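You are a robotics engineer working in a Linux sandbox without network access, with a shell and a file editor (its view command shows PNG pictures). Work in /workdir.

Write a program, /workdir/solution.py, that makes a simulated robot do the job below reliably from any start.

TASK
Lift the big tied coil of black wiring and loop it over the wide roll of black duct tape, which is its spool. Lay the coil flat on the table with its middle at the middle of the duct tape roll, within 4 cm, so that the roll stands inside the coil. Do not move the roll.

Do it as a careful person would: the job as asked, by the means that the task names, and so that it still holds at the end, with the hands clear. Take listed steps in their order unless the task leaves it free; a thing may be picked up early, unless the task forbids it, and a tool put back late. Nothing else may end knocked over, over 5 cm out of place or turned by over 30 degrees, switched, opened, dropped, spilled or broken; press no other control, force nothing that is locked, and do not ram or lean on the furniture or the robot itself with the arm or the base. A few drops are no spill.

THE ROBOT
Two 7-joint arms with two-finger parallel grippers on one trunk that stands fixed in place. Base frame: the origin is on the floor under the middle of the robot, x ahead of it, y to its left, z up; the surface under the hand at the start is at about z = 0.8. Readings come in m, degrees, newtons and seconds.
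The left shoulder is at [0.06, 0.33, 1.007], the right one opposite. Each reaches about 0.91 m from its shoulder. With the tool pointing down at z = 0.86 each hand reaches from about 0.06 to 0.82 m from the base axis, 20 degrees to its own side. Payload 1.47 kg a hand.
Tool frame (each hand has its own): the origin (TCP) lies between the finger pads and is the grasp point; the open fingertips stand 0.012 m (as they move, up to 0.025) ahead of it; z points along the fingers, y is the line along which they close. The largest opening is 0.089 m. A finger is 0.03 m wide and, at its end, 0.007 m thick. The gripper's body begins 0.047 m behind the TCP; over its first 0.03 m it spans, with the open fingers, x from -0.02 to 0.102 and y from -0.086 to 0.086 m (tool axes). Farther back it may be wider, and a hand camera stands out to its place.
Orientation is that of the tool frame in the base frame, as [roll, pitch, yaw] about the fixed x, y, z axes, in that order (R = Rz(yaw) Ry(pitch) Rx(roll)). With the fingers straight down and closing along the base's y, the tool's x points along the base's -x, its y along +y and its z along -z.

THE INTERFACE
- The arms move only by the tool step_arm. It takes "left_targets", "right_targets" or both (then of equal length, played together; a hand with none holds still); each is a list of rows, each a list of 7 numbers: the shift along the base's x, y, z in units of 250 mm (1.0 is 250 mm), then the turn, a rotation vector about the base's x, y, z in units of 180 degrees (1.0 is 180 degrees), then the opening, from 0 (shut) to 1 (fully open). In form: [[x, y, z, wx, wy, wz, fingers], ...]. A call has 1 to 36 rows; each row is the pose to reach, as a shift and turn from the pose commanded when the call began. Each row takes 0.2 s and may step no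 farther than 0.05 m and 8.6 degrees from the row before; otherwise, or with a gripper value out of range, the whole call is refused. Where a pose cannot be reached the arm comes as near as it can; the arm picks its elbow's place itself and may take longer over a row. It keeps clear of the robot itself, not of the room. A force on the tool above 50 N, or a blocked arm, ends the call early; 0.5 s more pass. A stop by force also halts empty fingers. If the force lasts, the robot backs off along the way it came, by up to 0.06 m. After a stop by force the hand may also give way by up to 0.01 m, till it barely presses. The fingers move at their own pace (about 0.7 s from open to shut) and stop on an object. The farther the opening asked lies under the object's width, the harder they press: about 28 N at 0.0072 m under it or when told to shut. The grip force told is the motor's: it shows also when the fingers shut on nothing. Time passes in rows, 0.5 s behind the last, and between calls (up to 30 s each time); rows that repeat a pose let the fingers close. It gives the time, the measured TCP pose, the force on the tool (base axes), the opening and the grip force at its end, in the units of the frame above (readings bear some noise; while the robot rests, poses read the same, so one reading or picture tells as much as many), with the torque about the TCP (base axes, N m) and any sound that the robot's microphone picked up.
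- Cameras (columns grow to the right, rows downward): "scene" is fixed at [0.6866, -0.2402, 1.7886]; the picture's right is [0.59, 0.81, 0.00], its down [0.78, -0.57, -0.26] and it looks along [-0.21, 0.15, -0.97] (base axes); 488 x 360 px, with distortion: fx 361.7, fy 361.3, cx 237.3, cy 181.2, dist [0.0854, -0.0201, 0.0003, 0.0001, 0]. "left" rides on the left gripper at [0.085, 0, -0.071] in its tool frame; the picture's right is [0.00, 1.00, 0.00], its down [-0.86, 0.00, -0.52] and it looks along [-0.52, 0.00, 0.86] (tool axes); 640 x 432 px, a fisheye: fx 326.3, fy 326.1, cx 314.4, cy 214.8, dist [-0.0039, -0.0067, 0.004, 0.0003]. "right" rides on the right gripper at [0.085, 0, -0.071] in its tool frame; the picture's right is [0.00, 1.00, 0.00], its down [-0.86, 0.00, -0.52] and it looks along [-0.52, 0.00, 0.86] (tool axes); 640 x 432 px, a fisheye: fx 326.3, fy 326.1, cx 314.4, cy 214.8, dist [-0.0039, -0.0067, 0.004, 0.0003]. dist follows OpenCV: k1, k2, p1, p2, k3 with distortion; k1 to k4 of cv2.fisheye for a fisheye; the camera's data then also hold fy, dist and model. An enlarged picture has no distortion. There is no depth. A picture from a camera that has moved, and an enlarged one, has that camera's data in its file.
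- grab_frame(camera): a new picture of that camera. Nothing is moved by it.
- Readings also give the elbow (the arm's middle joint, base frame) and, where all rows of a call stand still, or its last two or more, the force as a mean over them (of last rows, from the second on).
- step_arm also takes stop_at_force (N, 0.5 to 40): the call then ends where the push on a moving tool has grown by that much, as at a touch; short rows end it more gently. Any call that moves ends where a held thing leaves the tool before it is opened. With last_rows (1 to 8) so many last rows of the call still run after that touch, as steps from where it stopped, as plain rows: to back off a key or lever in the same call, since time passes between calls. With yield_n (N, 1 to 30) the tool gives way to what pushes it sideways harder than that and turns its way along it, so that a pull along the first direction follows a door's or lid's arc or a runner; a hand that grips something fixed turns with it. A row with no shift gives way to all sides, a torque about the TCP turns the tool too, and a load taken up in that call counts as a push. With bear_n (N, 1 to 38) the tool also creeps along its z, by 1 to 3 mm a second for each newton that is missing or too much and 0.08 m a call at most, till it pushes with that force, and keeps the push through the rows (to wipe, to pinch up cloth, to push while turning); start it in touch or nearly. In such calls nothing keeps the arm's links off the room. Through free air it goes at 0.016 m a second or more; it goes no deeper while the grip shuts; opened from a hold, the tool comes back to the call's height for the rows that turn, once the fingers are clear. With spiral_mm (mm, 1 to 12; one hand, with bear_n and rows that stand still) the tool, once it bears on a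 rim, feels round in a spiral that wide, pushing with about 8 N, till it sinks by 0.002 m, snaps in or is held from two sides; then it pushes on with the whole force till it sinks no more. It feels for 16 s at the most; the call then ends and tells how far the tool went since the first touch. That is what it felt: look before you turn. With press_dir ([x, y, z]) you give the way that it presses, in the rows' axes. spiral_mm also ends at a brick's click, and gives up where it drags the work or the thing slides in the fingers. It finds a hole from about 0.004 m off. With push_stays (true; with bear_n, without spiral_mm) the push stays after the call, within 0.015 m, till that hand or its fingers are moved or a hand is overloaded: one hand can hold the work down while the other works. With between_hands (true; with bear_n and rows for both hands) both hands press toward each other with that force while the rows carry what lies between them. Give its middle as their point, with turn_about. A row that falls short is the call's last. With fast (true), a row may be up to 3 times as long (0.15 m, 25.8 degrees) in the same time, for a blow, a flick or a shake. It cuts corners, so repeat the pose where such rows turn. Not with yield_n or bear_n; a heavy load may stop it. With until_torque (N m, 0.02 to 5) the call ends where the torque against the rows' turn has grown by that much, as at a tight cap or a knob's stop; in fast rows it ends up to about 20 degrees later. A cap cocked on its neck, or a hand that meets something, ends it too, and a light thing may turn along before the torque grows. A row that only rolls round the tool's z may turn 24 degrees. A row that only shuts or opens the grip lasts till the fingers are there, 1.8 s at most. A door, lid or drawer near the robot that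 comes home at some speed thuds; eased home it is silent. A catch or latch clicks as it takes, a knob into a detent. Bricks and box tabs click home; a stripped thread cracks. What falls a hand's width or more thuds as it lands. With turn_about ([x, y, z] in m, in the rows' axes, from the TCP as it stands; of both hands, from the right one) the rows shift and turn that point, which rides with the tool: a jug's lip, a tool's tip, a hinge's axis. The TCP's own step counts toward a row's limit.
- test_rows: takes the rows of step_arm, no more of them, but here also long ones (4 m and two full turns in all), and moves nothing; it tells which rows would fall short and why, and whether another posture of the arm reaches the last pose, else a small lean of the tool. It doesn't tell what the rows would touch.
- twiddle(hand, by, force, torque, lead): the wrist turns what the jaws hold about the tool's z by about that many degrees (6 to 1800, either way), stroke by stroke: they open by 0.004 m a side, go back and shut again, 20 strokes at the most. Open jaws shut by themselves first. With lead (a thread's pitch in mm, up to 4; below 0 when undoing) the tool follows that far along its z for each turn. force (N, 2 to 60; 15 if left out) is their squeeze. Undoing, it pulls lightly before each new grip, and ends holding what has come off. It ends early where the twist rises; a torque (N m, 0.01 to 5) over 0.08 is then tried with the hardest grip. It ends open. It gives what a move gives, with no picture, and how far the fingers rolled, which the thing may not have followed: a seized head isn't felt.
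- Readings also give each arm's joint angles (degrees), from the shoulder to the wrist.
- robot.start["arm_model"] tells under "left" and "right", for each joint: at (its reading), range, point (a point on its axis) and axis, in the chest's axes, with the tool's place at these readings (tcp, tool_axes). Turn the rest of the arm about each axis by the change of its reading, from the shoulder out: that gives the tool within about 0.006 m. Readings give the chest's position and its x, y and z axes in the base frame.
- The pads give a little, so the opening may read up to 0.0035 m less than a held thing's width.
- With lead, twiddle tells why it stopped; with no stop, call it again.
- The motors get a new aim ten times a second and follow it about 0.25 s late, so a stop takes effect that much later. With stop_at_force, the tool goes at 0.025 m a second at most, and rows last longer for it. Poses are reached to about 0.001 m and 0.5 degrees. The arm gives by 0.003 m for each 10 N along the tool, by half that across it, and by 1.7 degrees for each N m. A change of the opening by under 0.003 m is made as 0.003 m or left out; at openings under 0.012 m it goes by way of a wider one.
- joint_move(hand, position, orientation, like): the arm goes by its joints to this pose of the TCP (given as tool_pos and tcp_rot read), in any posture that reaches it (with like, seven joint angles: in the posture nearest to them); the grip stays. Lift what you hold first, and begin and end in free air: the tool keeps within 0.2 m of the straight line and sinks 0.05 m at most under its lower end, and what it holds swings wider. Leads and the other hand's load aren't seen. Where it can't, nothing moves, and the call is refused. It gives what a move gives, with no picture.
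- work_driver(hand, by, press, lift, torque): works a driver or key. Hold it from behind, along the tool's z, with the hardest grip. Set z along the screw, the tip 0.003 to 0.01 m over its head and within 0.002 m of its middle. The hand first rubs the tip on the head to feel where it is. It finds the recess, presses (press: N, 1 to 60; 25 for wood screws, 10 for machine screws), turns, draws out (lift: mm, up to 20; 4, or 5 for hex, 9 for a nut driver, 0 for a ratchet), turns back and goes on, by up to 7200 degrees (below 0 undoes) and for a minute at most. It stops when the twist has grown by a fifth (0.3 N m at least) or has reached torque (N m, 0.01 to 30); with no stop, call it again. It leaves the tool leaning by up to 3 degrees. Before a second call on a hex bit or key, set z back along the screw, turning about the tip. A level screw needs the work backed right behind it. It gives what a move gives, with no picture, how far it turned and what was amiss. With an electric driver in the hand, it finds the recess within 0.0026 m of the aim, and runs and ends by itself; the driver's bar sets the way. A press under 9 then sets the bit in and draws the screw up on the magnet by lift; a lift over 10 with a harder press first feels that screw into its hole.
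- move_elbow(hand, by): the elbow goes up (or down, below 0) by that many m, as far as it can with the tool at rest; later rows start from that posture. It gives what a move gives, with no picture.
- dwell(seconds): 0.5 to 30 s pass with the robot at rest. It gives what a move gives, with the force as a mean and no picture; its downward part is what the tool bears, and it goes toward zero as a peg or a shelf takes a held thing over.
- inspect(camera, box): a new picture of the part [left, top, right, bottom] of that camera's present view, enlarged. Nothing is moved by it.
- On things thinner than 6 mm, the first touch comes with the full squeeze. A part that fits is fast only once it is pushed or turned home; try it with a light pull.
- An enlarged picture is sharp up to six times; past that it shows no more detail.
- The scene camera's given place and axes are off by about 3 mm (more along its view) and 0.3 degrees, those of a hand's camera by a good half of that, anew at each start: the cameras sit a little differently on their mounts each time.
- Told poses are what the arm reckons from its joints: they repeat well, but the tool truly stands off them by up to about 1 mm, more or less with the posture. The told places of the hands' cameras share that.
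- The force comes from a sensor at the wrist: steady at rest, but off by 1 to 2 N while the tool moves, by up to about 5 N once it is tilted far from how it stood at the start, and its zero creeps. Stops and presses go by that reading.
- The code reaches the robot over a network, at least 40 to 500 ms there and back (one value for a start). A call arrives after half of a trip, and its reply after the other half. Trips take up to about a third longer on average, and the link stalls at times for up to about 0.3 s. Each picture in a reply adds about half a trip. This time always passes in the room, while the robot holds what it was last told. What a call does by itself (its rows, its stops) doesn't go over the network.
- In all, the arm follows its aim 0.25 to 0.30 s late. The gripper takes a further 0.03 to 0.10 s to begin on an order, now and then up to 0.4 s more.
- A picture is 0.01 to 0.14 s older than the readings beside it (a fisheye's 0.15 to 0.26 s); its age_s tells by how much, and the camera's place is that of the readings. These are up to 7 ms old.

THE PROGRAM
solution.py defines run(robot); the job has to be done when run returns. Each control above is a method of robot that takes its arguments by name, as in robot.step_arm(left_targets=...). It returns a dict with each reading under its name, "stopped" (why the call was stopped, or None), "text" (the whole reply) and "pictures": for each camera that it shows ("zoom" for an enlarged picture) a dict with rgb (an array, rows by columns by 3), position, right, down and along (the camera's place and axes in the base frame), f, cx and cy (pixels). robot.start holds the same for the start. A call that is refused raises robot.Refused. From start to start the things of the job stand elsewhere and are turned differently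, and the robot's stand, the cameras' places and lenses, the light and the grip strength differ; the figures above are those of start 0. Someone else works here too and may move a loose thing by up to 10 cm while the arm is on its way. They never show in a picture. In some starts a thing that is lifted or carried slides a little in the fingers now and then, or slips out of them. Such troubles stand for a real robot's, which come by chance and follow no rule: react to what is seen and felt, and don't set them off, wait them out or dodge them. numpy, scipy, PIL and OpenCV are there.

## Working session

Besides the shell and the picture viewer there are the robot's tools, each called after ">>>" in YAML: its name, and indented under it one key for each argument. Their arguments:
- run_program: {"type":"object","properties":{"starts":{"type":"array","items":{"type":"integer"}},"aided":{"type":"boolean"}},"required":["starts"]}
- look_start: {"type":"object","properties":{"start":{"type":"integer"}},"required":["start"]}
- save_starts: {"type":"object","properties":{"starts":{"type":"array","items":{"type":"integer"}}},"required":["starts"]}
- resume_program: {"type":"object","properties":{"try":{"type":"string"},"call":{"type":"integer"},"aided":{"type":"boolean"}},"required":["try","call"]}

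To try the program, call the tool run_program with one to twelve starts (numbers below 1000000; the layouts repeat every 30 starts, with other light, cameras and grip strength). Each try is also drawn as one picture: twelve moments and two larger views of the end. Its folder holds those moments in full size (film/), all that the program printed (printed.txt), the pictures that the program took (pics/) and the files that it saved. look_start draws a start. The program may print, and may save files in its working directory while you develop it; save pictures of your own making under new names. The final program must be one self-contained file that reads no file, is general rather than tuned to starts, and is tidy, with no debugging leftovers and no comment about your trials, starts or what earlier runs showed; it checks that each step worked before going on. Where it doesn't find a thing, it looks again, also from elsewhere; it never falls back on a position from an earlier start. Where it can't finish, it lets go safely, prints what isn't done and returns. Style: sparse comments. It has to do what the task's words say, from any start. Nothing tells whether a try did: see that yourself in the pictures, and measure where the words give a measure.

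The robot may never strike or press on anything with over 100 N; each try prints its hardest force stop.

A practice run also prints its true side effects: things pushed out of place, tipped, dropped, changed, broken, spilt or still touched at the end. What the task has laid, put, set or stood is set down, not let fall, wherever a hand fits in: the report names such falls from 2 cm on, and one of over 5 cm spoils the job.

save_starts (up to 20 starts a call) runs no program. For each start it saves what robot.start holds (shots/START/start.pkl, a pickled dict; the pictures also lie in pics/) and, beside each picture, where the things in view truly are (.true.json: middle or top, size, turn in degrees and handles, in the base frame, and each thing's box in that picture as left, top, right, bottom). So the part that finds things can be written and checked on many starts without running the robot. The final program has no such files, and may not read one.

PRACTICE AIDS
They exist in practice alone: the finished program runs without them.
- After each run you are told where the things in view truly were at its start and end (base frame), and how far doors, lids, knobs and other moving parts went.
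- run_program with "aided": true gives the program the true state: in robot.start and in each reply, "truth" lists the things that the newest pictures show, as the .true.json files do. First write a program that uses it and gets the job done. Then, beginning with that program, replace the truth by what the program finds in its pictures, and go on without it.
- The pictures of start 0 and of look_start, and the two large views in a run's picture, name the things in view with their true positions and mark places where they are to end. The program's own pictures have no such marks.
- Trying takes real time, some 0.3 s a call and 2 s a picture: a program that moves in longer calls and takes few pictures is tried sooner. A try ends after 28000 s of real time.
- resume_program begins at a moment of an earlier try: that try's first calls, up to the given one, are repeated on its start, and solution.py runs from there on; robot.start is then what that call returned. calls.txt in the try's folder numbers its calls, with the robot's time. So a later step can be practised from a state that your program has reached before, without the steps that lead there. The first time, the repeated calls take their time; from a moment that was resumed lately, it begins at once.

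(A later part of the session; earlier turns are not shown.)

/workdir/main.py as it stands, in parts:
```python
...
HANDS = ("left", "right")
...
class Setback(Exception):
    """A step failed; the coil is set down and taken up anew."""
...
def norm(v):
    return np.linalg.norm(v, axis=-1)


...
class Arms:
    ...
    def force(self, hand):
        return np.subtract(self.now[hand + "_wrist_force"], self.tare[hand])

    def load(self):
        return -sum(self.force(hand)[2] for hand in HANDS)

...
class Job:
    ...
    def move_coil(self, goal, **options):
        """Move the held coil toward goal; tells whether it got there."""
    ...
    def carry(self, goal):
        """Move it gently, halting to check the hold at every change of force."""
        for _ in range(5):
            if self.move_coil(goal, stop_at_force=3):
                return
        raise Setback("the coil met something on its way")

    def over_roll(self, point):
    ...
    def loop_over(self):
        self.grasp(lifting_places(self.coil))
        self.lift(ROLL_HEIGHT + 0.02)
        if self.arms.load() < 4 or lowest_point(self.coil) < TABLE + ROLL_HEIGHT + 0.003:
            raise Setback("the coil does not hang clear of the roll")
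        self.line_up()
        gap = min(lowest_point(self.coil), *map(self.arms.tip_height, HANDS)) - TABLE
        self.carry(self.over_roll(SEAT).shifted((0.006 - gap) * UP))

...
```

View /workdir/runs/033_start420501/film.png

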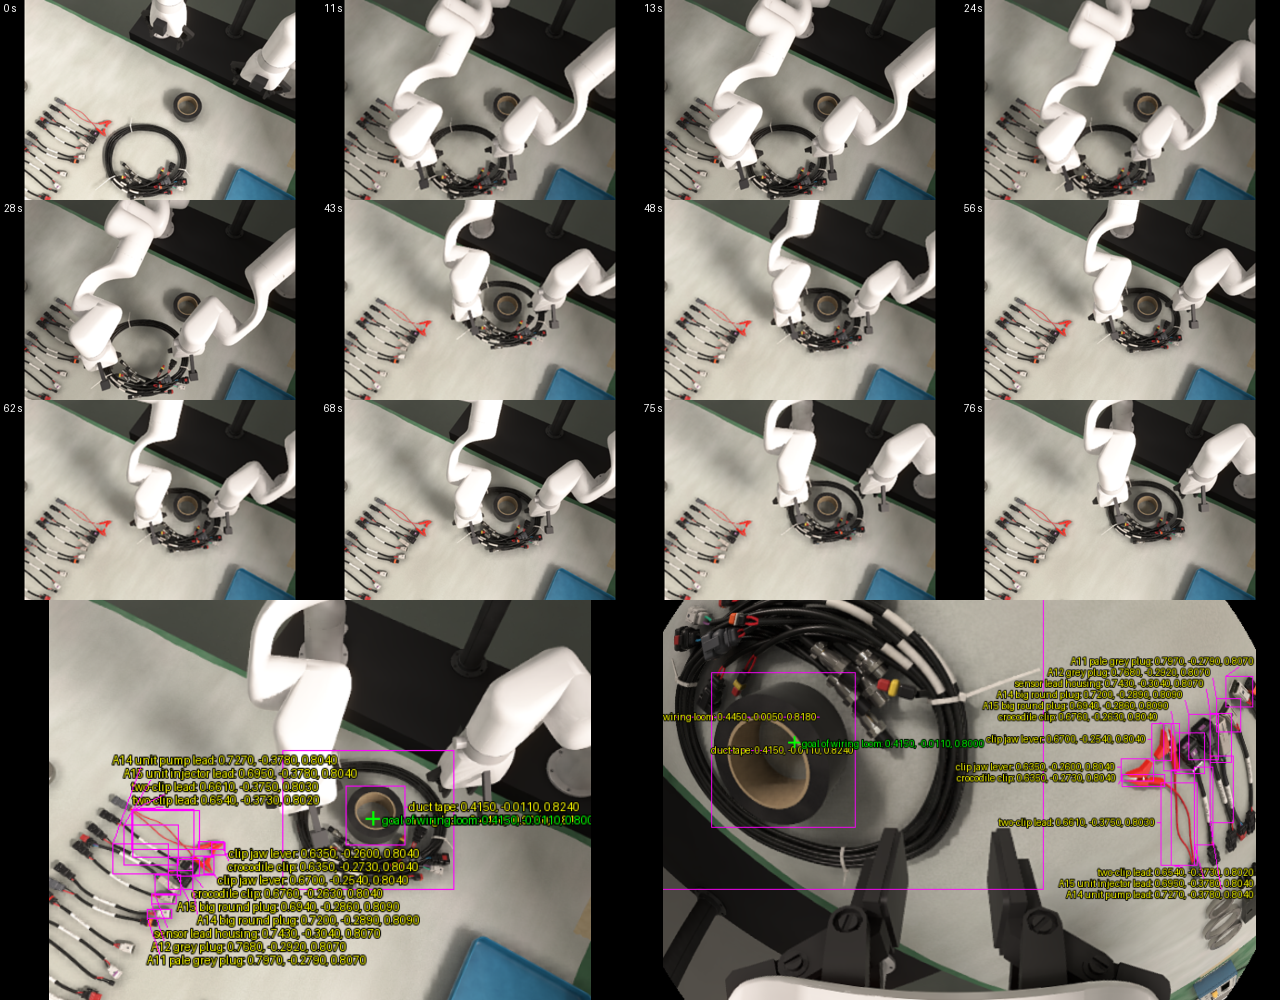

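```bash
cd /workdir && cat runs/033_start420501/calls.txt | paste - - - ; ls runs/033_start420501/pics | grep png | tr '\n' ' '; echo; cat tcp.py; echo ----; cat dbg.py
```

```text
1 6.3 s step_arm	2 8.3 s step_arm	3 11.5 s step_arm
4 12.6 s dwell	5 12.7 s grab_frame	6 13.0 s grab_frame
7 13.1 s grab_frame	8 16.1 s step_arm	9 18.7 s step_arm
10 20.7 s step_arm	11 21.6 s step_arm	12 23.5 s step_arm
13 24.3 s step_arm	14 25.5 s step_arm	15 28.1 s step_arm
16 28.2 s grab_frame	17 28.4 s grab_frame	18 28.5 s grab_frame
19 32.8 s step_arm	20 36.2 s step_arm	21 39.1 s step_arm
22 40.8 s step_arm	23 42.5 s step_arm	24 46.5 s step_arm
25 48.4 s step_arm	26 50.6 s step_arm	27 51.7 s dwell
28 51.8 s grab_frame	29 51.9 s grab_frame	30 52.0 s grab_frame
31 54.4 s step_arm	32 55.4 s dwell	33 55.6 s grab_frame
34 55.7 s grab_frame	35 55.8 s grab_frame	36 57.8 s step_arm
37 60.4 s step_arm	38 62.2 s step_arm	39 63.1 s step_arm
40 64.8 s step_arm	41 65.7 s step_arm	42 66.9 s step_arm
43 67.7 s step_arm	44 67.8 s grab_frame	45 68.0 s grab_frame
46 68.1 s grab_frame	47 70.4 s step_arm	48 71.6 s step_arm
49 72.7 s step_arm	50 74.9 s step_arm	51 76.0 s dwell
52 76.0 s grab_frame	53 76.2 s grab_frame	54 76.3 s grab_frame
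000_left.png 000_right.png 000_scene.png 007_scene.png 008_left.png 009_right.png 020_scene.png 021_left.png 022_right.png 035_scene.png 036_left.png 037_right.png 040_scene.png 041_left.png 042_right.png 053_scene.png 054_left.png 055_right.png 062_scene.png 063_left.png 064_right.png 
import sys, json, glob, numpy as np
np.set_printoptions(suppress=True, precision=1)
for f in sorted(glob.glob(sys.argv[1] + '/pics/*_[lr]*.json')):
    if 'true' in f: continue
    j = json.load(open(f))
    A = np.array([j['right'], j['down'], j['along']]).T
    B = np.array([[0, 1, 0], [-.857, 0, -.515], [-.515, 0, .857]]).T
    R = A @ np.linalg.inv(B)
    print(f.split('/')[-1], 1e3 * (np.array(j['position']) - R @ [0.085, 0, -0.071]))
----


# ---- debug wrapper
import pickle
np.set_printoptions(suppress=True, precision=1)
_run, _locate = run, Job.locate
_T = {}
_N = [0, 0]
_LOOKS = []
class _Spy:
    def __init__(s, r):
        s.r = r; s.start = r.start; s.Refused = r.Refused
        for t in r.start.get('truth', []): _T[t['name']] = t
    def __getattr__(s, name):
        def f(**kw):
            o = getattr(s.r, name)(**kw); _N[0] += 1
            for t in o.get('truth', []): _T[t['name']] = t
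            if name == 'step_arm':
                t, q = _T.get('wiring loom'), _T.get('duct tape')
                tr = f"T{t['centre']} y{t['yaw']+90:.0f} t{t['tilt']} R{q['centre'][:2]} y{q['yaw']:.0f}" if t and q else ''
                _log(f"#{_N[0]} t{o['clock']} " + ' | '.join(f"{np.array(o[h+'_tool_pos'])*1e3} F{o[h+'_wrist_force']} w{o[h+'_gripper_width']*1e3:.1f} g{o[h+'_grasp_force']:.0f}" for h in HANDS).replace(', ', ' '), tr.replace(', ', ' '), (o['stopped'] or '')[8:55], 'SHORT' if 'out of reach' in o['text'] else '', [l for l in o['text'].split('\n') if 'sound' in l or 'heard' in l or 'thud' in l] or '')
            return o
        return f
def _log(*a):
    print(*a, file=open('log.txt', 'a'))
def _loc(self, views, held=False):
    prior, roll0 = self.coil, self.roll
    ok = _locate(self, views, held)
    _LOOKS.append(dict(n=_N[0], held=held, prior=prior and (prior.pos, prior.rot.as_rotvec()), roll=roll0, truth={k: _T.get(k) for k in ('wiring loom', 'duct tape')}))
    pickle.dump(_LOOKS, open('looks.pkl', 'wb'))
    if ok and self.roll is not None:
        c, r = self.coil, self.roll
        _, _, a, b, _ = fit(views, c, r, (0.005,), HELD)
        m = c.at(MIDDLE + [0, 0, 0.018])
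        s = f"  SEE{' held' if held else ''} coil {m*1e3} hd {c.heading:.1f} tilt {c.tilt:.1f} roll {r[:2]*1e3}{'' if self.roll_in_sight else ' HIDDEN'} share {a:.2f} {b:.2f}"
        if 'wiring loom' in _T:
            t, q = _T['wiring loom'], _T['duct tape']
            s += f" ERR coil {(m-t['centre'])*1e3} roll {(r-q['centre'])[:2]*1e3} yaw {t['yaw']+90} tilt {t['tilt']}"
            if held: s += f" KIN {(prior.at(MIDDLE + [0, 0, 0.018])-t['centre'])*1e3}"
        _log(s)
    else: _log('  SEE failed', ok, self.roll_in_sight, [_T.get(k, {}).get('centre') for k in ('wiring loom', 'duct tape')])
    return ok
Job.locate = _loc
def run(robot):
    _run(_Spy(robot))
```

```bash
cd /workdir && sed -n 356,414p main.py && cat main.py dbg.py > solution.py
```

```text
    best = max(fits, key=lambda f: f.support)
    return best.roll if best.roll_share >= 0.55 else None


# ---------------------------------------------------------------- moving

def hand_rotation(heading, lean):
    """Fingers down, the camera's side toward heading, the wrist leaning away from that side."""
    return about("z", heading) * about("x", 180) * about("y", lean)


def part_way(start, shift, turn, tip, share):
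    return Pose(start.pos + share * shift,
                about("z", share * turn) * Rotation.from_rotvec(share * tip) * start.rot)


def overhead(hand, x, y, inward):
    """A pose high over the table on the hand's own side, the camera's side turned inward."""
    return Pose(np.array([x, SIDE[hand] * y, TABLE + 0.26]), hand_rotation(-SIDE[hand] * inward, 40))


class Arms:
    def __init__(self, robot):
        self.robot = robot
        self.now = robot.start
        self.aim = {hand: self.measured(hand) for hand in HANDS}
        self.opening = dict.fromkeys(HANDS, FULL_OPENING)
        self.tare = dict.fromkeys(HANDS, 0.0)
        self.shoulder = {hand: np.add(self.now["chest position"], self.now["arm_model"][hand]["point"][0])
                         for hand in HANDS}

    def measured(self, hand):
        return Pose(np.array(self.now[hand + "_tool_pos"]), about("xyz", self.now[hand + "_tcp_rot"]))

    def zero_forces(self):
        self.tare = {hand: self.now[hand + "_wrist_force"] for hand in HANDS}

    def force(self, hand):
        return np.subtract(self.now[hand + "_wrist_force"], self.tare[hand])

    def load(self):
        return -sum(self.force(hand)[2] for hand in HANDS)

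    def fell_short(self):
        return "out of reach" in self.now["text"]

    def width(self, hand):
        return self.now[hand + "_gripper_width"]

    def holds(self, hand):
        return self.opening[hand] == 0 and self.width(hand) > 0.005

    def tip_height(self, hand):
        return self.aim[hand].at([[x * FINGER_HALF_WIDTH, 0, FINGERTIP] for x in (-1, 1)])[:, 2].min()

    def reaches(self, hand, pose):
        x, y, z = pose.rot.inv().apply(self.shoulder[hand] - pose.pos)
        return np.hypot(z + WRIST_BEHIND, np.hypot(x, y) - WRIST_ASIDE) < ARM_LENGTH
```

>>> run_program:
  starts: [420501,420311]
  aided: true

```text
start 420501: the program ran to its end; ended at 114 s after 91 calls; force stops 0; side effects: none; picture: runs/034_start420501/film.png
truly, at the start (base frame, m): wiring loom middle [0.7, -0.044, 0.818], turned -90.0 degrees; table edge strip top [0.37, -0.4, 0.8], turned -90.0 degrees; duct tape middle [0.415, -0.011, 0.824], turned -90.0 degrees; clip jaw lever middle [0.635, -0.26, 0.804], turned to -0.0 degrees (shut 0.0, open 26.0); crocodile clip middle [0.635, -0.273, 0.804], turned -90.0 degrees
truly, at the end (base frame, m): wiring loom middle [0.448, -0.001, 0.818], turned -90.0 degrees; table edge strip top [0.37, -0.4, 0.8], turned -90.0 degrees; duct tape middle [0.415, -0.011, 0.824], turned -90.0 degrees; clip jaw lever middle [0.635, -0.26, 0.804], turned to -0.0 degrees (shut 0.0, open 26.0); crocodile clip middle [0.635, -0.273, 0.804], turned -90.0 degrees; clip jaw lever middle [0.67, -0.254, 0.804], turned to -0.0 degrees (shut 0.0, open 26.0); crocodile clip middle [0.676, -0.263, 0.804], turned -90.0 degrees; A15 big round plug middle [0.694, -0.286, 0.809], turned 5.0 degrees; A14 big round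 plug middle [0.72, -0.289, 0.809], turned -1.0 degrees; sensor lead housing middle [0.743, -0.304, 0.807], turned -4.0 degrees; two-clip lead middle [0.654, -0.373, 0.802]; A12 grey plug middle [0.768, -0.292, 0.807], turned 20.0 degrees; two-clip lead middle [0.661, -0.375, 0.803]; A11 pale grey plug middle [0.797, -0.279, 0.807], turned 29.0 degrees; A15 unit injector lead middle [0.695, -0.378, 0.804]; A14 unit pump lead middle [0.727, -0.378, 0.804]
truly, parts that move: clip jaw lever turns from 0 (shut) to 26 (open) degrees: -0 at the start, -0 to -0 on the way, -0 at the end; clip jaw lever turns from 0 (shut) to 26 (open) degrees: -0 at the start, -0 to -0 on the way, -0 at the end; clip jaw lever turns from 0 (shut) to 26 (open) degrees: -0 at the start, -0 to -0 on the way, -0 at the end
Setting the coil down: the coil met something on its way.
Setting the coil down: the coil met something on its way.
Setting the coil down: the coil met something on its way.
Done: the coil lies flat around the roll, their middles 3.3 cm apart.

start 420311: the program ran to its end; ended at 88 s after 56 calls; force stops 0; side effects: none; picture: runs/034_start420311/film.png
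truly, at the start (base frame, m): wiring loom middle [0.7, -0.045, 0.818], turned -90.0 degrees; table edge strip top [0.37, -0.4, 0.8], turned -90.0 degrees; duct tape middle [0.408, 0.042, 0.824], turned -90.0 degrees; clip jaw lever middle [0.635, -0.26, 0.804], turned to -0.0 degrees (shut 0.0, open 26.0); crocodile clip middle [0.635, -0.273, 0.804], turned -90.0 degrees; clip jaw lever middle [0.669, -0.254, 0.804], turned to -0.0 degrees (shut 0.0, open 26.0); crocodile clip middle [0.676, -0.263, 0.804], turned -90.0 degrees
truly, at the end (base frame, m): wiring loom middle [0.438, 0.046, 0.818], turned -90.0 degrees; table edge strip top [0.37, -0.4, 0.8], turned -90.0 degrees; duct tape middle [0.408, 0.042, 0.824], turned -90.0 degrees; clip jaw lever middle [0.635, -0.26, 0.804], turned to -0.0 degrees (shut 0.0, open 26.0); crocodile clip middle [0.635, -0.273, 0.804], turned -90.0 degrees; clip jaw lever middle [0.669, -0.254, 0.804], turned to -0.0 degrees (shut 0.0, open 26.0); crocodile clip middle [0.676, -0.263, 0.804], turned -90.0 degrees; A15 big round plug middle [0.694, -0.286, 0.809], turned 5.0 degrees; A14 big round plug middle [0.72, -0.289, 0.809], turned -1.0 degrees; sensor lead housing middle [0.743, -0.304, 0.807], turned -4.0 degrees; A12 grey plug middle [0.768, -0.293, 0.807], turned 20.0 degrees; two-clip lead middle [0.654, -0.373, 0.802]; two-clip lead middle [0.661, -0.375, 0.803]; A11 pale grey plug middle [0.797, -0.279, 0.807], turned 29.0 degrees; A15 unit injector lead middle [0.695, -0.379, 0.804]; A10 orange-sealed plug middle [0.82, -0.285, 0.806], turned 21.0 degrees
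truly, parts that move: clip jaw lever turns from 0 (shut) to 26 (open) degrees: -0 at the start, -0 to -0 on the way, -0 at the end; clip jaw lever turns from 0 (shut) to 26 (open) degrees: -0 at the start, -0 to -0 on the way, -0 at the end
Setting the coil down: the right hand has no hold on the coil.
Done: the coil lies flat around the roll, their middles 2.9 cm apart.
```

```bash
cd /workdir && cp main.py solution.py && for s in 420501 420311; do echo == $s; grep -E '^#(1[4-9]|2[0-9]) ' runs/034_start$s/log.txt | cut -c1-270; done
```

```text
== 420501
#14 t26.4 [595.   66.5 824.4] F[-2.4 1.8 4.4] w26.5 g28 | [ 774.5 -152.4  827.5] F[-1.4 1.5 1.7] w24.8 g28 T[0.7 -0.044 0.818] y0 t0 R[0.415 -0.011] y-90   
#15 t28.2 [595.6  66.4 890.7] F[1.7 0.3 -4.4] w26.5 g28 | [ 774.5 -152.9  893. ] F[-1.6 -0.1 -2.7] w24.8 g27 T[0.701 -0.045 0.884] y0 t0 R[0.415 -0.011] y-90   
#19 t33.0 [516.1  82.8 891.1] F[1.4 0.5 -4.2] w26.5 g28 | [ 696.6 -135.6  892.1] F[-1.1 -0.4 -2.9] w24.8 g28 T[0.622 -0.028 0.884] y0 t0 R[0.415 -0.011] y-90 in row 3 (right hand): the force on the tool ch  
#20 t36.8 [447.4  96.2 892.2] F[0.7 0.6 -3.9] w26.5 g28 | [ 626.8 -123.   892. ] F[-0.4 -1.0 -3.3] w24.8 g28 T[0.551 -0.016 0.882] y0 t1 R[0.415 -0.011] y-90 in row 3 (left hand): the force on the tool cha  
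#21 t38.0 [442.4  97.  891.9] F[0.1 2.2 -4.0] w26.5 g28 | [ 622.2 -121.5  892.3] F[0.4 -1.9 -3.9] w24.8 g28 T[0.547 -0.014 0.882] y1 t2 R[0.415 -0.011] y-90 in row 1 (left hand): the force on the tool cha  
#22 t41.0 [395.1 107.5 892.2] F[0.3 1.8 -4.1] w26.5 g28 | [ 575.  -112.1  891.9] F[-0.4 -2.1 -3.6] w24.0 g28 T[0.501 -0.003 0.882] y1 t1 R[0.415 -0.011] y-90 in row 2 (right hand): the force on the tool ch  
#23 t43.3 [362.8 113.2 891.1] F[0.0 2.0 -3.9] w26.5 g28 | [ 541.7 -107.   890.8] F[0.0 -2.5 -3.4] w24.0 g28 T[0.468 0.003 0.881] y1 t1 R[0.415 -0.011] y-90 in row 2 (left hand): the force on the tool cha  
#24 t47.1 [363.  112.8 829.7] F[0.0 2.2 0.1] w26.5 g28 | [ 542.  -107.9  828.8] F[1.1 -3.1 -2.8] w24.0 g28 T[0.468 0.002 0.819] y1 t0 R[0.415 -0.011] y-90   
#25 t48.1 [362.2 112.3 827.8] F[0.0 0.0 0.3] w38.7 g0 | [ 541.4 -107.   829.9] F[-0.1 -0.1 0.1] w35.5 g0 T[0.468 0.002 0.818] y1 t0 R[0.415 -0.011] y-90   
#26 t50.6 [362.9 112.5 967.9] F[0.1 -0.2 0.1] w38.7 g0 | [ 541.2 -107.3  969.7] F[-0.2 -0.2 0.1] w35.5 g0 T[0.468 0.002 0.818] y1 t0 R[0.415 -0.011] y-90   
== 420311
#14 t24.7 [595.2  66.1 825.7] F[0.8 -0.8 1.7] w26.4 g28 | [ 775.6 -151.5  828.6] F[0.8 -1.1 1.7] w25.1 g28 T[0.7 -0.044 0.818] y0 t0 R[0.408 0.042] y-90   
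#15 t26.1 [595.5  66.8 876.6] F[1.4 -0.3 -4.2] w26.1 g28 | [ 775.4 -151.9  878.8] F[0.3 0.1 -0.2] w0.0 g22 T[0.7 -0.043 0.841] y0 t12 R[0.408 0.042] y-90 in row 5 (right hand): the held thing left the   
#16 t29.3 [595.   66.5 827.2] F[-3.3 1.6 -0.3] w26.4 g28 | [ 775.4 -152.   878.8] F[0.3 0.0 -0.3] w0.0 g22 T[0.7 -0.044 0.818] y0 t0 R[0.408 0.042] y-90   
#17 t30.7 [595.1  66.4 827.6] F[-0.2 -0.1 0.1] w38.0 g0 | [ 775.5 -152.   878.7] F[0.3 0.0 -0.2] w11.9 g0 T[0.7 -0.044 0.818] y0 t0 R[0.408 0.042] y-90   
#18 t33.0 [595.2  66.6 965.7] F[-0.1 -0.5 0.1] w38.0 g0 | [ 774.9 -151.6  923.4] F[0.2 -0.3 0.1] w11.9 g0 T[0.7 -0.044 0.818] y0 t0 R[0.408 0.042] y-90   
#23 t39.7 [ 550.1  239.7 1060.7] F[-0.6 -0.1 -0.3] w38.0 g0 | [ 549.3 -239.7 1059.8] F[0.1 -0.3 0.0] w11.9 g0 T[0.7 -0.044 0.818] y0 t0 R[0.408 0.042] y-90   
#28 t46.2 [ 520.   213.2 1019.8] F[-0.2 -0.3 0.2] w38.0 g0 | [ 520.4 -327.3 1020.5] F[0.2 0.0 -0.1] w11.9 g0 T[0.7 -0.044 0.818] y0 t0 R[0.408 0.042] y-90   
#29 t49.4 [598.   67.3 894.3] F[-0.2 -0.1 0.2] w47.9 g0 | [ 777.2 -151.8  896.7] F[0.2 -0.2 -0.1] w47.9 g0 T[0.7 -0.044 0.818] y0 t0 R[0.408 0.042] y-90   
```

```bash
cd /workdir && grep -E '^#' runs/034_start420501/log.txt | grep -E 'g2[0-9] \|' | tail -n +9 | cut -c1-215 | sed 's/R\[0.415 -0.011\] y-90//'; echo; for d in runs/030_start*; do echo == $d; grep -E '^#' $d/log.txt | grep -E 'g[23][0-9] \|' | grep -E 'force on|left the' | cut -c1-215 | head -8; done
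```

```text
#47 t73.0 [341.2 133.9 824.9] F[-1.9 2.8 4.4] w26.7 g28 | [525.3 -81.7 825.4] F[0.5 -2.6 2.3] w24.0 g28 T[0.45 0.026 0.818] y1 t0    
#52 t76.0 [340.5 130.1 834.3] F[-0.3 1.7 1.7] w23.2 g28 | [524.1 -85.9 832.8] F[0.6 -1.3 -4.5] w24.0 g28 T[0.449 0.023 0.822] y1 t2  in row 1 (left hand): the force on the tool cha  
#53 t77.0 [340.9 129.3 834.3] F[-0.3 0.0 0.7] w23.2 g28 | [524.  -86.5 832.9] F[0.4 -0.6 -3.9] w24.0 g28 T[0.45 0.022 0.822] y1 t2  in row 1 (left hand): the force on the tool cha  
#54 t78.0 [340.6 129.  834.4] F[-0.7 -1.4 0.3] w23.2 g28 | [523.9 -86.7 832.6] F[0.5 -1.8 -3.0] w24.0 g28 T[0.449 0.022 0.822] y1 t1  in row 1 (left hand): the force on the tool cha  
#55 t79.0 [340.5 129.2 834.4] F[0.0 -0.1 0.3] w23.2 g28 | [523.7 -86.6 832.4] F[0.5 -1.4 -3.6] w24.0 g28 T[0.449 0.022 0.822] y1 t1  in row 1 (left hand): the force on the tool cha  
#56 t79.9 [340.3 128.8 834.7] F[-0.9 -1.2 0.7] w23.2 g28 | [523.9 -87.1 832.3] F[1.2 -1.6 -3.9] w24.0 g28 T[0.449 0.022 0.822] y1 t1  in row 1 (left hand): the force on the tool cha  
#57 t80.9 [340.3 128.9 834.7] F[0.0 -1.0 0.7] w23.2 g28 | [523.4 -87.3 831.7] F[0.6 -0.8 -3.1] w24.0 g28 T[0.449 0.022 0.821] y0 t1  in row 2 (left hand): the force on the tool cha  
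#75 t101.1 [342.6 131.5 824.9] F[-1.4 1.6 5.8] w26.5 g28 | [524.1 -86.4 825.5] F[0.6 -0.6 0.7] w24.0 g28 T[0.449 0.022 0.818] y1 t0    
#76 t102.0 [341.8 132.  832.8] F[-0.2 0.1 -2.8] w26.5 g28 | [523.1 -86.6 833.2] F[0.4 -0.3 -4.4] w24.0 g28 T[0.448 0.022 0.826] y1 t0    
#80 t104.6 [339.3 105.4 836.1] F[-3.8 -0.9 3.4] w21.5 g28 | [ 521.  -112.5  834.4] F[2.6 -3.8 -4.1] w23.5 g28 T[0.448 -0.003 0.823] y0 t2  in row 1 (left hand): the force on the tool cha  
#81 t105.6 [339.4 105.5 836.1] F[-2.4 -1.7 3.0] w21.5 g28 | [ 521.  -112.4  833.9] F[1.4 -2.3 -4.1] w23.5 g28 T[0.448 -0.002 0.823] y0 t2  in row 1 (left hand): the force on the tool cha  
#82 t106.6 [339.3 105.7 836.2] F[0.2 -1.5 2.5] w21.3 g28 | [ 521.8 -112.   833.4] F[1.5 -2.4 -4.0] w23.5 g28 T[0.448 -0.002 0.823] y0 t2  in row 1 (left hand): the force on the tool cha  
#83 t107.6 [339.2 106.2 836.2] F[-0.1 -0.9 3.5] w21.3 g28 | [ 521.8 -111.5  833.3] F[1.0 -2.4 -3.9] w23.5 g27 T[0.448 -0.002 0.823] y0 t2  in row 1 (left hand): the force on the tool cha  
#84 t108.6 [339.1 106.3 836.2] F[0.4 -1.7 3.4] w21.3 g28 | [ 522.1 -111.2  832.7] F[1.4 -2.2 -4.4] w23.5 g28 T[0.448 -0.001 0.822] y0 t1  in row 1 (left hand): the force on the tool cha  
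#85 t109.7 [338.8 107.  836.1] F[0.4 -1.2 1.2] w21.3 g28 | [ 521.4 -110.6  830.9] F[0.7 -1.7 -3.0] w23.5 g28 T[0.448 -0.001 0.821] y0 t1  in row 2 (left hand): the force on the tool cha  

== runs/030_start1
#20 t33.5 [497.   88.5 891.3] F[-0.8 1.6 -3.7] w25.7 g28 | [ 683.5 -128.7  895.2] F[-0.2 0.0 -0.1] w37.2 g0 T[0.603 -0.018 0.848] y1 t13 R[0.45 -0.017] y-90 in row 8 (right hand): the force on the tool ch  
#21 t35.8 [498.2  87.9 870.4] F[0.4 0.3 -3.5] w26.0 g28 | [ 684.  -128.1  893.9] F[-0.2 -0.2 -0.1] w37.2 g0 T[0.605 -0.021 0.839] y2 t12 R[0.45 -0.018] y-89 in row 8 (left hand): the force on the tool cha  
== runs/030_start18
#20 t40.8 [408.9   6.  892.9] F[1.1 -0.7 -4.6] w26.4 g28 | [ 583.  -216.   893.7] F[-1.0 0.7 -3.4] w24.8 g28 T[0.51 -0.107 0.885] y-2 t0 R[0.417 -0.15] y-90 in row 6 (right hand): the force on the tool ch SHORT 
#21 t44.1 [408.3   6.1 849.5] F[-1.1 -0.8 -1.9] w26.7 g29 | [ 583.  -215.8  849.6] F[-0.4 0.7 -3.8] w24.8 g28 T[0.511 -0.106 0.841] y-1 t12 R[0.417 -0.15] y-90 in row 14 (left hand): the force on the tool ch  
== runs/030_start2
#44 t74.8 [489.  113.2 892.5] F[1.5 -0.1 -4.2] w26.4 g23 | [ 671.3 -102.2  897.9] F[-0.9 0.8 -4.0] w25.3 g24 T[0.594 0.003 0.886] y0 t0 R[0.413 -0.017] y-90 in row 3 (left hand): the force on the tool cha  
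== runs/030_start20
#47 t71.7 [338.5  99.9 828.5] F[-2.3 2.3 0.5] w23.7 g28 | [ 518.9 -121.7  829.8] F[0.6 -2.0 -5.7] w26.5 g28 T[0.414 -0.012 0.824] y180 t3 R[0.442 -0.008] y-89 in row 3 (left hand): the force on the tool cha  
== runs/030_start23
#15 t25.7 [598.3 120.  891.4] F[0.3 -0.7 -5.6] w23.1 g28 | [779.1 -98.8 895.7] F[0.0 -0.5 0.3] w0.0 g22 T[0.667 0.009 0.854] y177 t13 R[0.436 0.068] y-90 in row 6 (right hand): the held thing left the   
#72 t100.4 [337.3 183.  829. ] F[-0.5 1.0 -1.0] w23.1 g28 | [502.3 -48.6 829.2] F[-0.2 -1.2 -4.8] w26.8 g28 T[0.404 0.066 0.825] y176 t3 R[0.433 0.068] y-89 in row 3 (left hand): the force on the tool cha  
== runs/030_start7
#15 t28.0 [825.   31.8 897.1] F[-0.2 -1.3 0.6] w0.0 g23 | [ 602.5 -143.5  891.4] F[-0.1 1.0 -4.1] w25.3 g28 T[0.714 -0.041 0.849] y90 t14 R[0.465 -0.003] y-90 in row 6 (left hand): the held thing left the t  
#66 t94.4 [562.3 106.2 857.3] F[-0.6 0.0 -4.3] w23.2 g28 | [344.6 -76.2 854.5] F[0.5 0.2 -3.8] w26.0 g27 T[0.455 0.032 0.851] y91 t1 R[0.464 -0.004] y-91 in row 2 (left hand): the force on the tool cha  
```

```bash
cd /workdir && cat harness2.py | head -120
```

```text
def _layout():
    v=np.array(_T['duct tape']['centre'][:2]+_T['wiring loom']['centre'][:2])
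    return int(np.argmin(norm(np.array(_LAY)-v)))
SCEN={18:('elbow',), 2:('spread',0.006), 20:('drop','left',0.11), 23:('drop','left',0.09), 7:('drop','left',0.13), 1:('drop','right',0.1)}
def run(robot):
    robot=_Spy(robot); job=Job(robot); arms=job.arms
    kind,*arg=SCEN[_layout()]; print('SCENARIO',kind,arg); once=[1]
    if kind=='elbow':
        ap=job.approach
        def f(p):
            g=ap(p)
            if once:
                once.pop(); arms.now=robot.move_elbow(hand='right',by=-0.14); arms.aim['right']=arms.measured('right')
            print('elbow',arms.now['right_elbow'],arms.now['right_joint angles'])
            return g
        job.approach=f
    if kind=='spread':
        lu=job.line_up
        def f():
            if not once: return lu()
            once.pop(); d=unit((arms.aim['left'].pos-arms.aim['right'].pos)*LEVEL)
            arms.shift(HANDS,-0.06*UP,step=0.008)
            arms.go({h:arms.aim[h].shifted(SIDE[h]*d*0.009) for h in HANDS},step=0.002)
            raise Setback('spread')
        job.line_up=f
    if kind=='drop':
        lu=job.line_up
        def f():
            if not once: return lu()
            once.pop(); d=job.over_roll(ENTRY).pos-job.coil.pos; d=unit(d)
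            job.carry(job.coil.shifted(d*(arg[1]-0.03)))
            sa=robot.step_arm
            def g(**kw):
                del robot.step_arm
                for r in kw[arg[0]+'_targets'][6:]: r[6]=0.42
                return sa(**kw)
            robot.step_arm=g
            arms.shift(HANDS,d*0.08,step=0.005,stop_at_force=3); arms.opening[arg[0]]=0.038
            raise Setback('made to slip')
        job.line_up=f
    try: job.do()
    except GiveUp as e: print('GIVEUP',e); job.let_go()
```

```bash
cd /workdir && python - <<'E'
s=open('main.py').read()
def rep(a,b):
    global s
    assert s.count(a)==1,a
    s=s.replace(a,b)
rep('''    def load(self):
        return -sum(self.force(hand)[2] for hand in HANDS)
''','''    def load(self):
        return sum(self.force(hand) for hand in HANDS)
''')
rep('''        """Move it gently, halting to check the hold at every change of force."""
        for _ in range(5):
            if self.move_coil(goal, stop_at_force=3):
                return
        raise Setback("the coil met something on its way")
''','''        """Move it gently, halting at every change of force to check that it still hangs freely."""
        weight = self.arms.load()
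        for _ in range(20):
            if self.move_coil(goal, stop_at_force=3):
                return
            if norm(self.arms.load() - weight) > 2.5:
                break
        raise Setback("the coil met something on its way")
''')
rep('''        if self.arms.load() < 4 or lowest_point''','''        if self.arms.load()[2] > -4 or lowest_point''')
open('main.py','w').write(s)
E
grep -n "load()" main.py; cp main.py main_v7.py; python -m pyflakes main.py 2>/dev/null; cat main.py dbg.py > solution.py
```

```text
600:        weight = self.arms.load()
604:            if norm(self.arms.load() - weight) > 2.5:
632:        if self.arms.load()[2] > -4 or lowest_point(self.coil) < TABLE + ROLL_HEIGHT + 0.003:
```

>>> run_program:
  starts: [420501,420249]
  aided: true

```text
start 420501: the program ran to its end; ended at 105 s after 74 calls; force stops 0; side effects: none; picture: runs/035_start420501/film.png
truly, at the start (base frame, m): wiring loom middle [0.7, -0.044, 0.818], turned -90.0 degrees; table edge strip top [0.37, -0.4, 0.8], turned -90.0 degrees; duct tape middle [0.415, -0.011, 0.824], turned -90.0 degrees; clip jaw lever middle [0.635, -0.26, 0.804], turned to -0.0 degrees (shut 0.0, open 26.0); crocodile clip middle [0.635, -0.273, 0.804], turned -90.0 degrees
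truly, at the end (base frame, m): wiring loom middle [0.446, -0.008, 0.818], turned -93.0 degrees; table edge strip top [0.37, -0.4, 0.8], turned -90.0 degrees; duct tape middle [0.415, -0.011, 0.824], turned -90.0 degrees; clip jaw lever middle [0.635, -0.26, 0.804], turned to -0.0 degrees (shut 0.0, open 26.0); crocodile clip middle [0.635, -0.273, 0.804], turned -90.0 degrees; clip jaw lever middle [0.67, -0.254, 0.804], turned to -0.0 degrees (shut 0.0, open 26.0); crocodile clip middle [0.676, -0.263, 0.804], turned -90.0 degrees; A15 big round plug middle [0.694, -0.286, 0.809], turned 5.0 degrees; A14 big round plug middle [0.72, -0.289, 0.809], turned -1.0 degrees; two-clip lead middle [0.654, -0.373, 0.802]; sensor lead housing middle [0.743, -0.304, 0.807], turned -4.0 degrees; two-clip lead middle [0.661, -0.375, 0.803]; A12 grey plug middle [0.768, -0.292, 0.807], turned 20.0 degrees; A15 unit injector lead middle [0.695, -0.378, 0.804]; A11 pale grey plug middle [0.797, -0.279, 0.807], turned 29.0 degrees; A14 unit pump lead middle [0.727, -0.378, 0.804]
truly, parts that move: clip jaw lever turns from 0 (shut) to 26 (open) degrees: -0 at the start, -0 to -0 on the way, -0 at the end; clip jaw lever turns from 0 (shut) to 26 (open) degrees: -0 at the start, -0 to -0 on the way, -0 at the end; clip jaw lever turns from 0 (shut) to 26 (open) degrees: -0 at the start, -0 to -0 on the way, -0 at the end
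Setting the coil down: the left hand has no hold on the coil.
Setting the coil down: the right hand has no hold on the coil.
Done: the coil lies flat around the roll, their middles 2.9 cm apart.

start 420249: the program ran to its end; ended at 59 s after 30 calls; force stops 0; side effects: none; picture: runs/035_start420249/film.png
truly, at the start (base frame, m): wiring loom middle [0.7, 0.005, 0.818], turned -90.0 degrees; table edge strip top [0.37, -0.35, 0.8], turned -90.0 degrees; duct tape middle [0.404, 0.084, 0.824], turned -90.0 degrees; clip jaw lever middle [0.635, -0.21, 0.804], turned to -0.0 degrees (shut 0.0, open 26.0); crocodile clip middle [0.635, -0.223, 0.804], turned -90.0 degrees; clip jaw lever middle [0.67, -0.204, 0.804], turned to -0.0 degrees (shut 0.0, open 26.0); kit tray middle [0.69, 0.42, 0.817], turned -90.0 degrees; crocodile clip middle [0.676, -0.213, 0.804], turned -90.0 degrees; A15 big round plug middle [0.694, -0.236, 0.809], turned 5.0 degrees
truly, at the end (base frame, m): wiring loom middle [0.434, 0.089, 0.818], turned -90.0 degrees; table edge strip top [0.37, -0.35, 0.8], turned -90.0 degrees; duct tape middle [0.404, 0.084, 0.824], turned -90.0 degrees; clip jaw lever middle [0.635, -0.21, 0.804], turned to -0.0 degrees (shut 0.0, open 26.0); crocodile clip middle [0.635, -0.223, 0.804], turned -90.0 degrees; clip jaw lever middle [0.67, -0.204, 0.804], turned to -0.0 degrees (shut 0.0, open 26.0); crocodile clip middle [0.676, -0.213, 0.804], turned -90.0 degrees; A15 big round plug middle [0.694, -0.236, 0.809], turned 5.0 degrees; A14 big round plug middle [0.72, -0.239, 0.809], turned -1.0 degrees; sensor lead housing middle [0.743, -0.254, 0.807], turned -4.0 degrees; A12 grey plug middle [0.768, -0.243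, 0.807], turned 20.0 degrees; two-clip lead middle [0.654, -0.323, 0.802]; two-clip lead middle [0.661, -0.325, 0.803]; A11 pale grey plug middle [0.797, -0.229, 0.807], turned 29.0 degrees; A15 unit injector lead middle [0.695, -0.329, 0.804]; A10 orange-sealed plug middle [0.82, -0.235, 0.806], turned 21.0 degrees
truly, parts that move: clip jaw lever turns from 0 (shut) to 26 (open) degrees: -0 at the start, -0 to -0 on the way, -0 at the end; clip jaw lever turns from 0 (shut) to 26 (open) degrees: -0 at the start, -0 to -0 on the way, -0 at the end
Done: the coil lies flat around the roll, their middles 2.9 cm apart.
```

```bash
cd /workdir && cp main.py solution.py && for s in 420501 420249; do echo == $s; grep -E '^#' runs/035_start$s/log.txt | grep -E 'g[23][0-9] \|' | grep -E 'force on|left the' | cut -c1-225; done
```

```text
== 420501
#15 t27.1 [594.8  65.9 883.4] F[0.1 -0.3 0.2] w0.0 g22 | [ 774.7 -152.9  885.9] F[-1.3 -0.8 -5.4] w24.0 g25 T[0.706 -0.042 0.851] y-3 t12 R[0.415 -0.011] y-90 in row 6 (left hand): the held thing left the t  
#35 t53.6 [608.4  73.8 881.8] F[0.3 0.9 -3.8] w26.0 g28 | [ 774.7 -155.7  884.8] F[0.0 0.0 0.3] w0.0 g22 T[0.707 -0.041 0.844] y-3 t13 R[0.415 -0.011] y-90 in row 6 (right hand): the held thing left the   
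#59 t90.0 [396.7 113.6 890.9] F[1.6 2.5 -3.9] w26.5 g28 | [ 563.2 -116.7  892.7] F[-1.7 -2.6 -3.9] w24.0 g28 T[0.497 -0.002 0.884] y-2 t1 R[0.415 -0.011] y-90 in row 7 (left hand): the force on the tool cha  
#60 t91.3 [388.7 114.5 891.6] F[1.6 2.1 -4.1] w26.5 g28 | [ 554.4 -117.   893.4] F[-1.3 -2.8 -3.5] w23.5 g28 T[0.49 -0.001 0.884] y-2 t1 R[0.415 -0.011] y-90 in row 1 (left hand): the force on the tool cha  
#61 t93.2 [369.3 115.9 891.5] F[0.9 2.3 -4.5] w26.5 g28 | [ 531.9 -117.3  893.5] F[-0.2 -2.9 -3.6] w23.5 g28 T[0.469 0.0 0.884] y-3 t1 R[0.415 -0.011] y-90 in row 1 (left hand): the force on the tool cha  
#66 t96.8 [354.7 113.1 861.9] F[0.5 3.3 -3.9] w26.5 g28 | [ 517.3 -120.8  864.4] F[-0.3 -4.0 -3.7] w23.5 g28 T[0.454 -0.003 0.855] y-3 t0 R[0.415 -0.011] y-90 in row 2 (left hand): the force on the tool cha  
== 420249
```

```bash
cd /workdir && md5sum solution.py main.py && python -c "print([510000+31*k for k in range(30)], 510000%30)"
```

```text
e11c1aa5c70fe2cb713c5c7f9b481940  solution.py
e11c1aa5c70fe2cb713c5c7f9b481940  main.py
[510000, 510031, 510062, 510093, 510124, 510155, 510186, 510217, 510248, 510279, 510310, 510341, 510372, 510403, 510434, 510465, 510496, 510527, 510558, 510589, 510620, 510651, 510682, 510713, 510744, 510775, 510806, 510837, 510868, 510899] 0
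```

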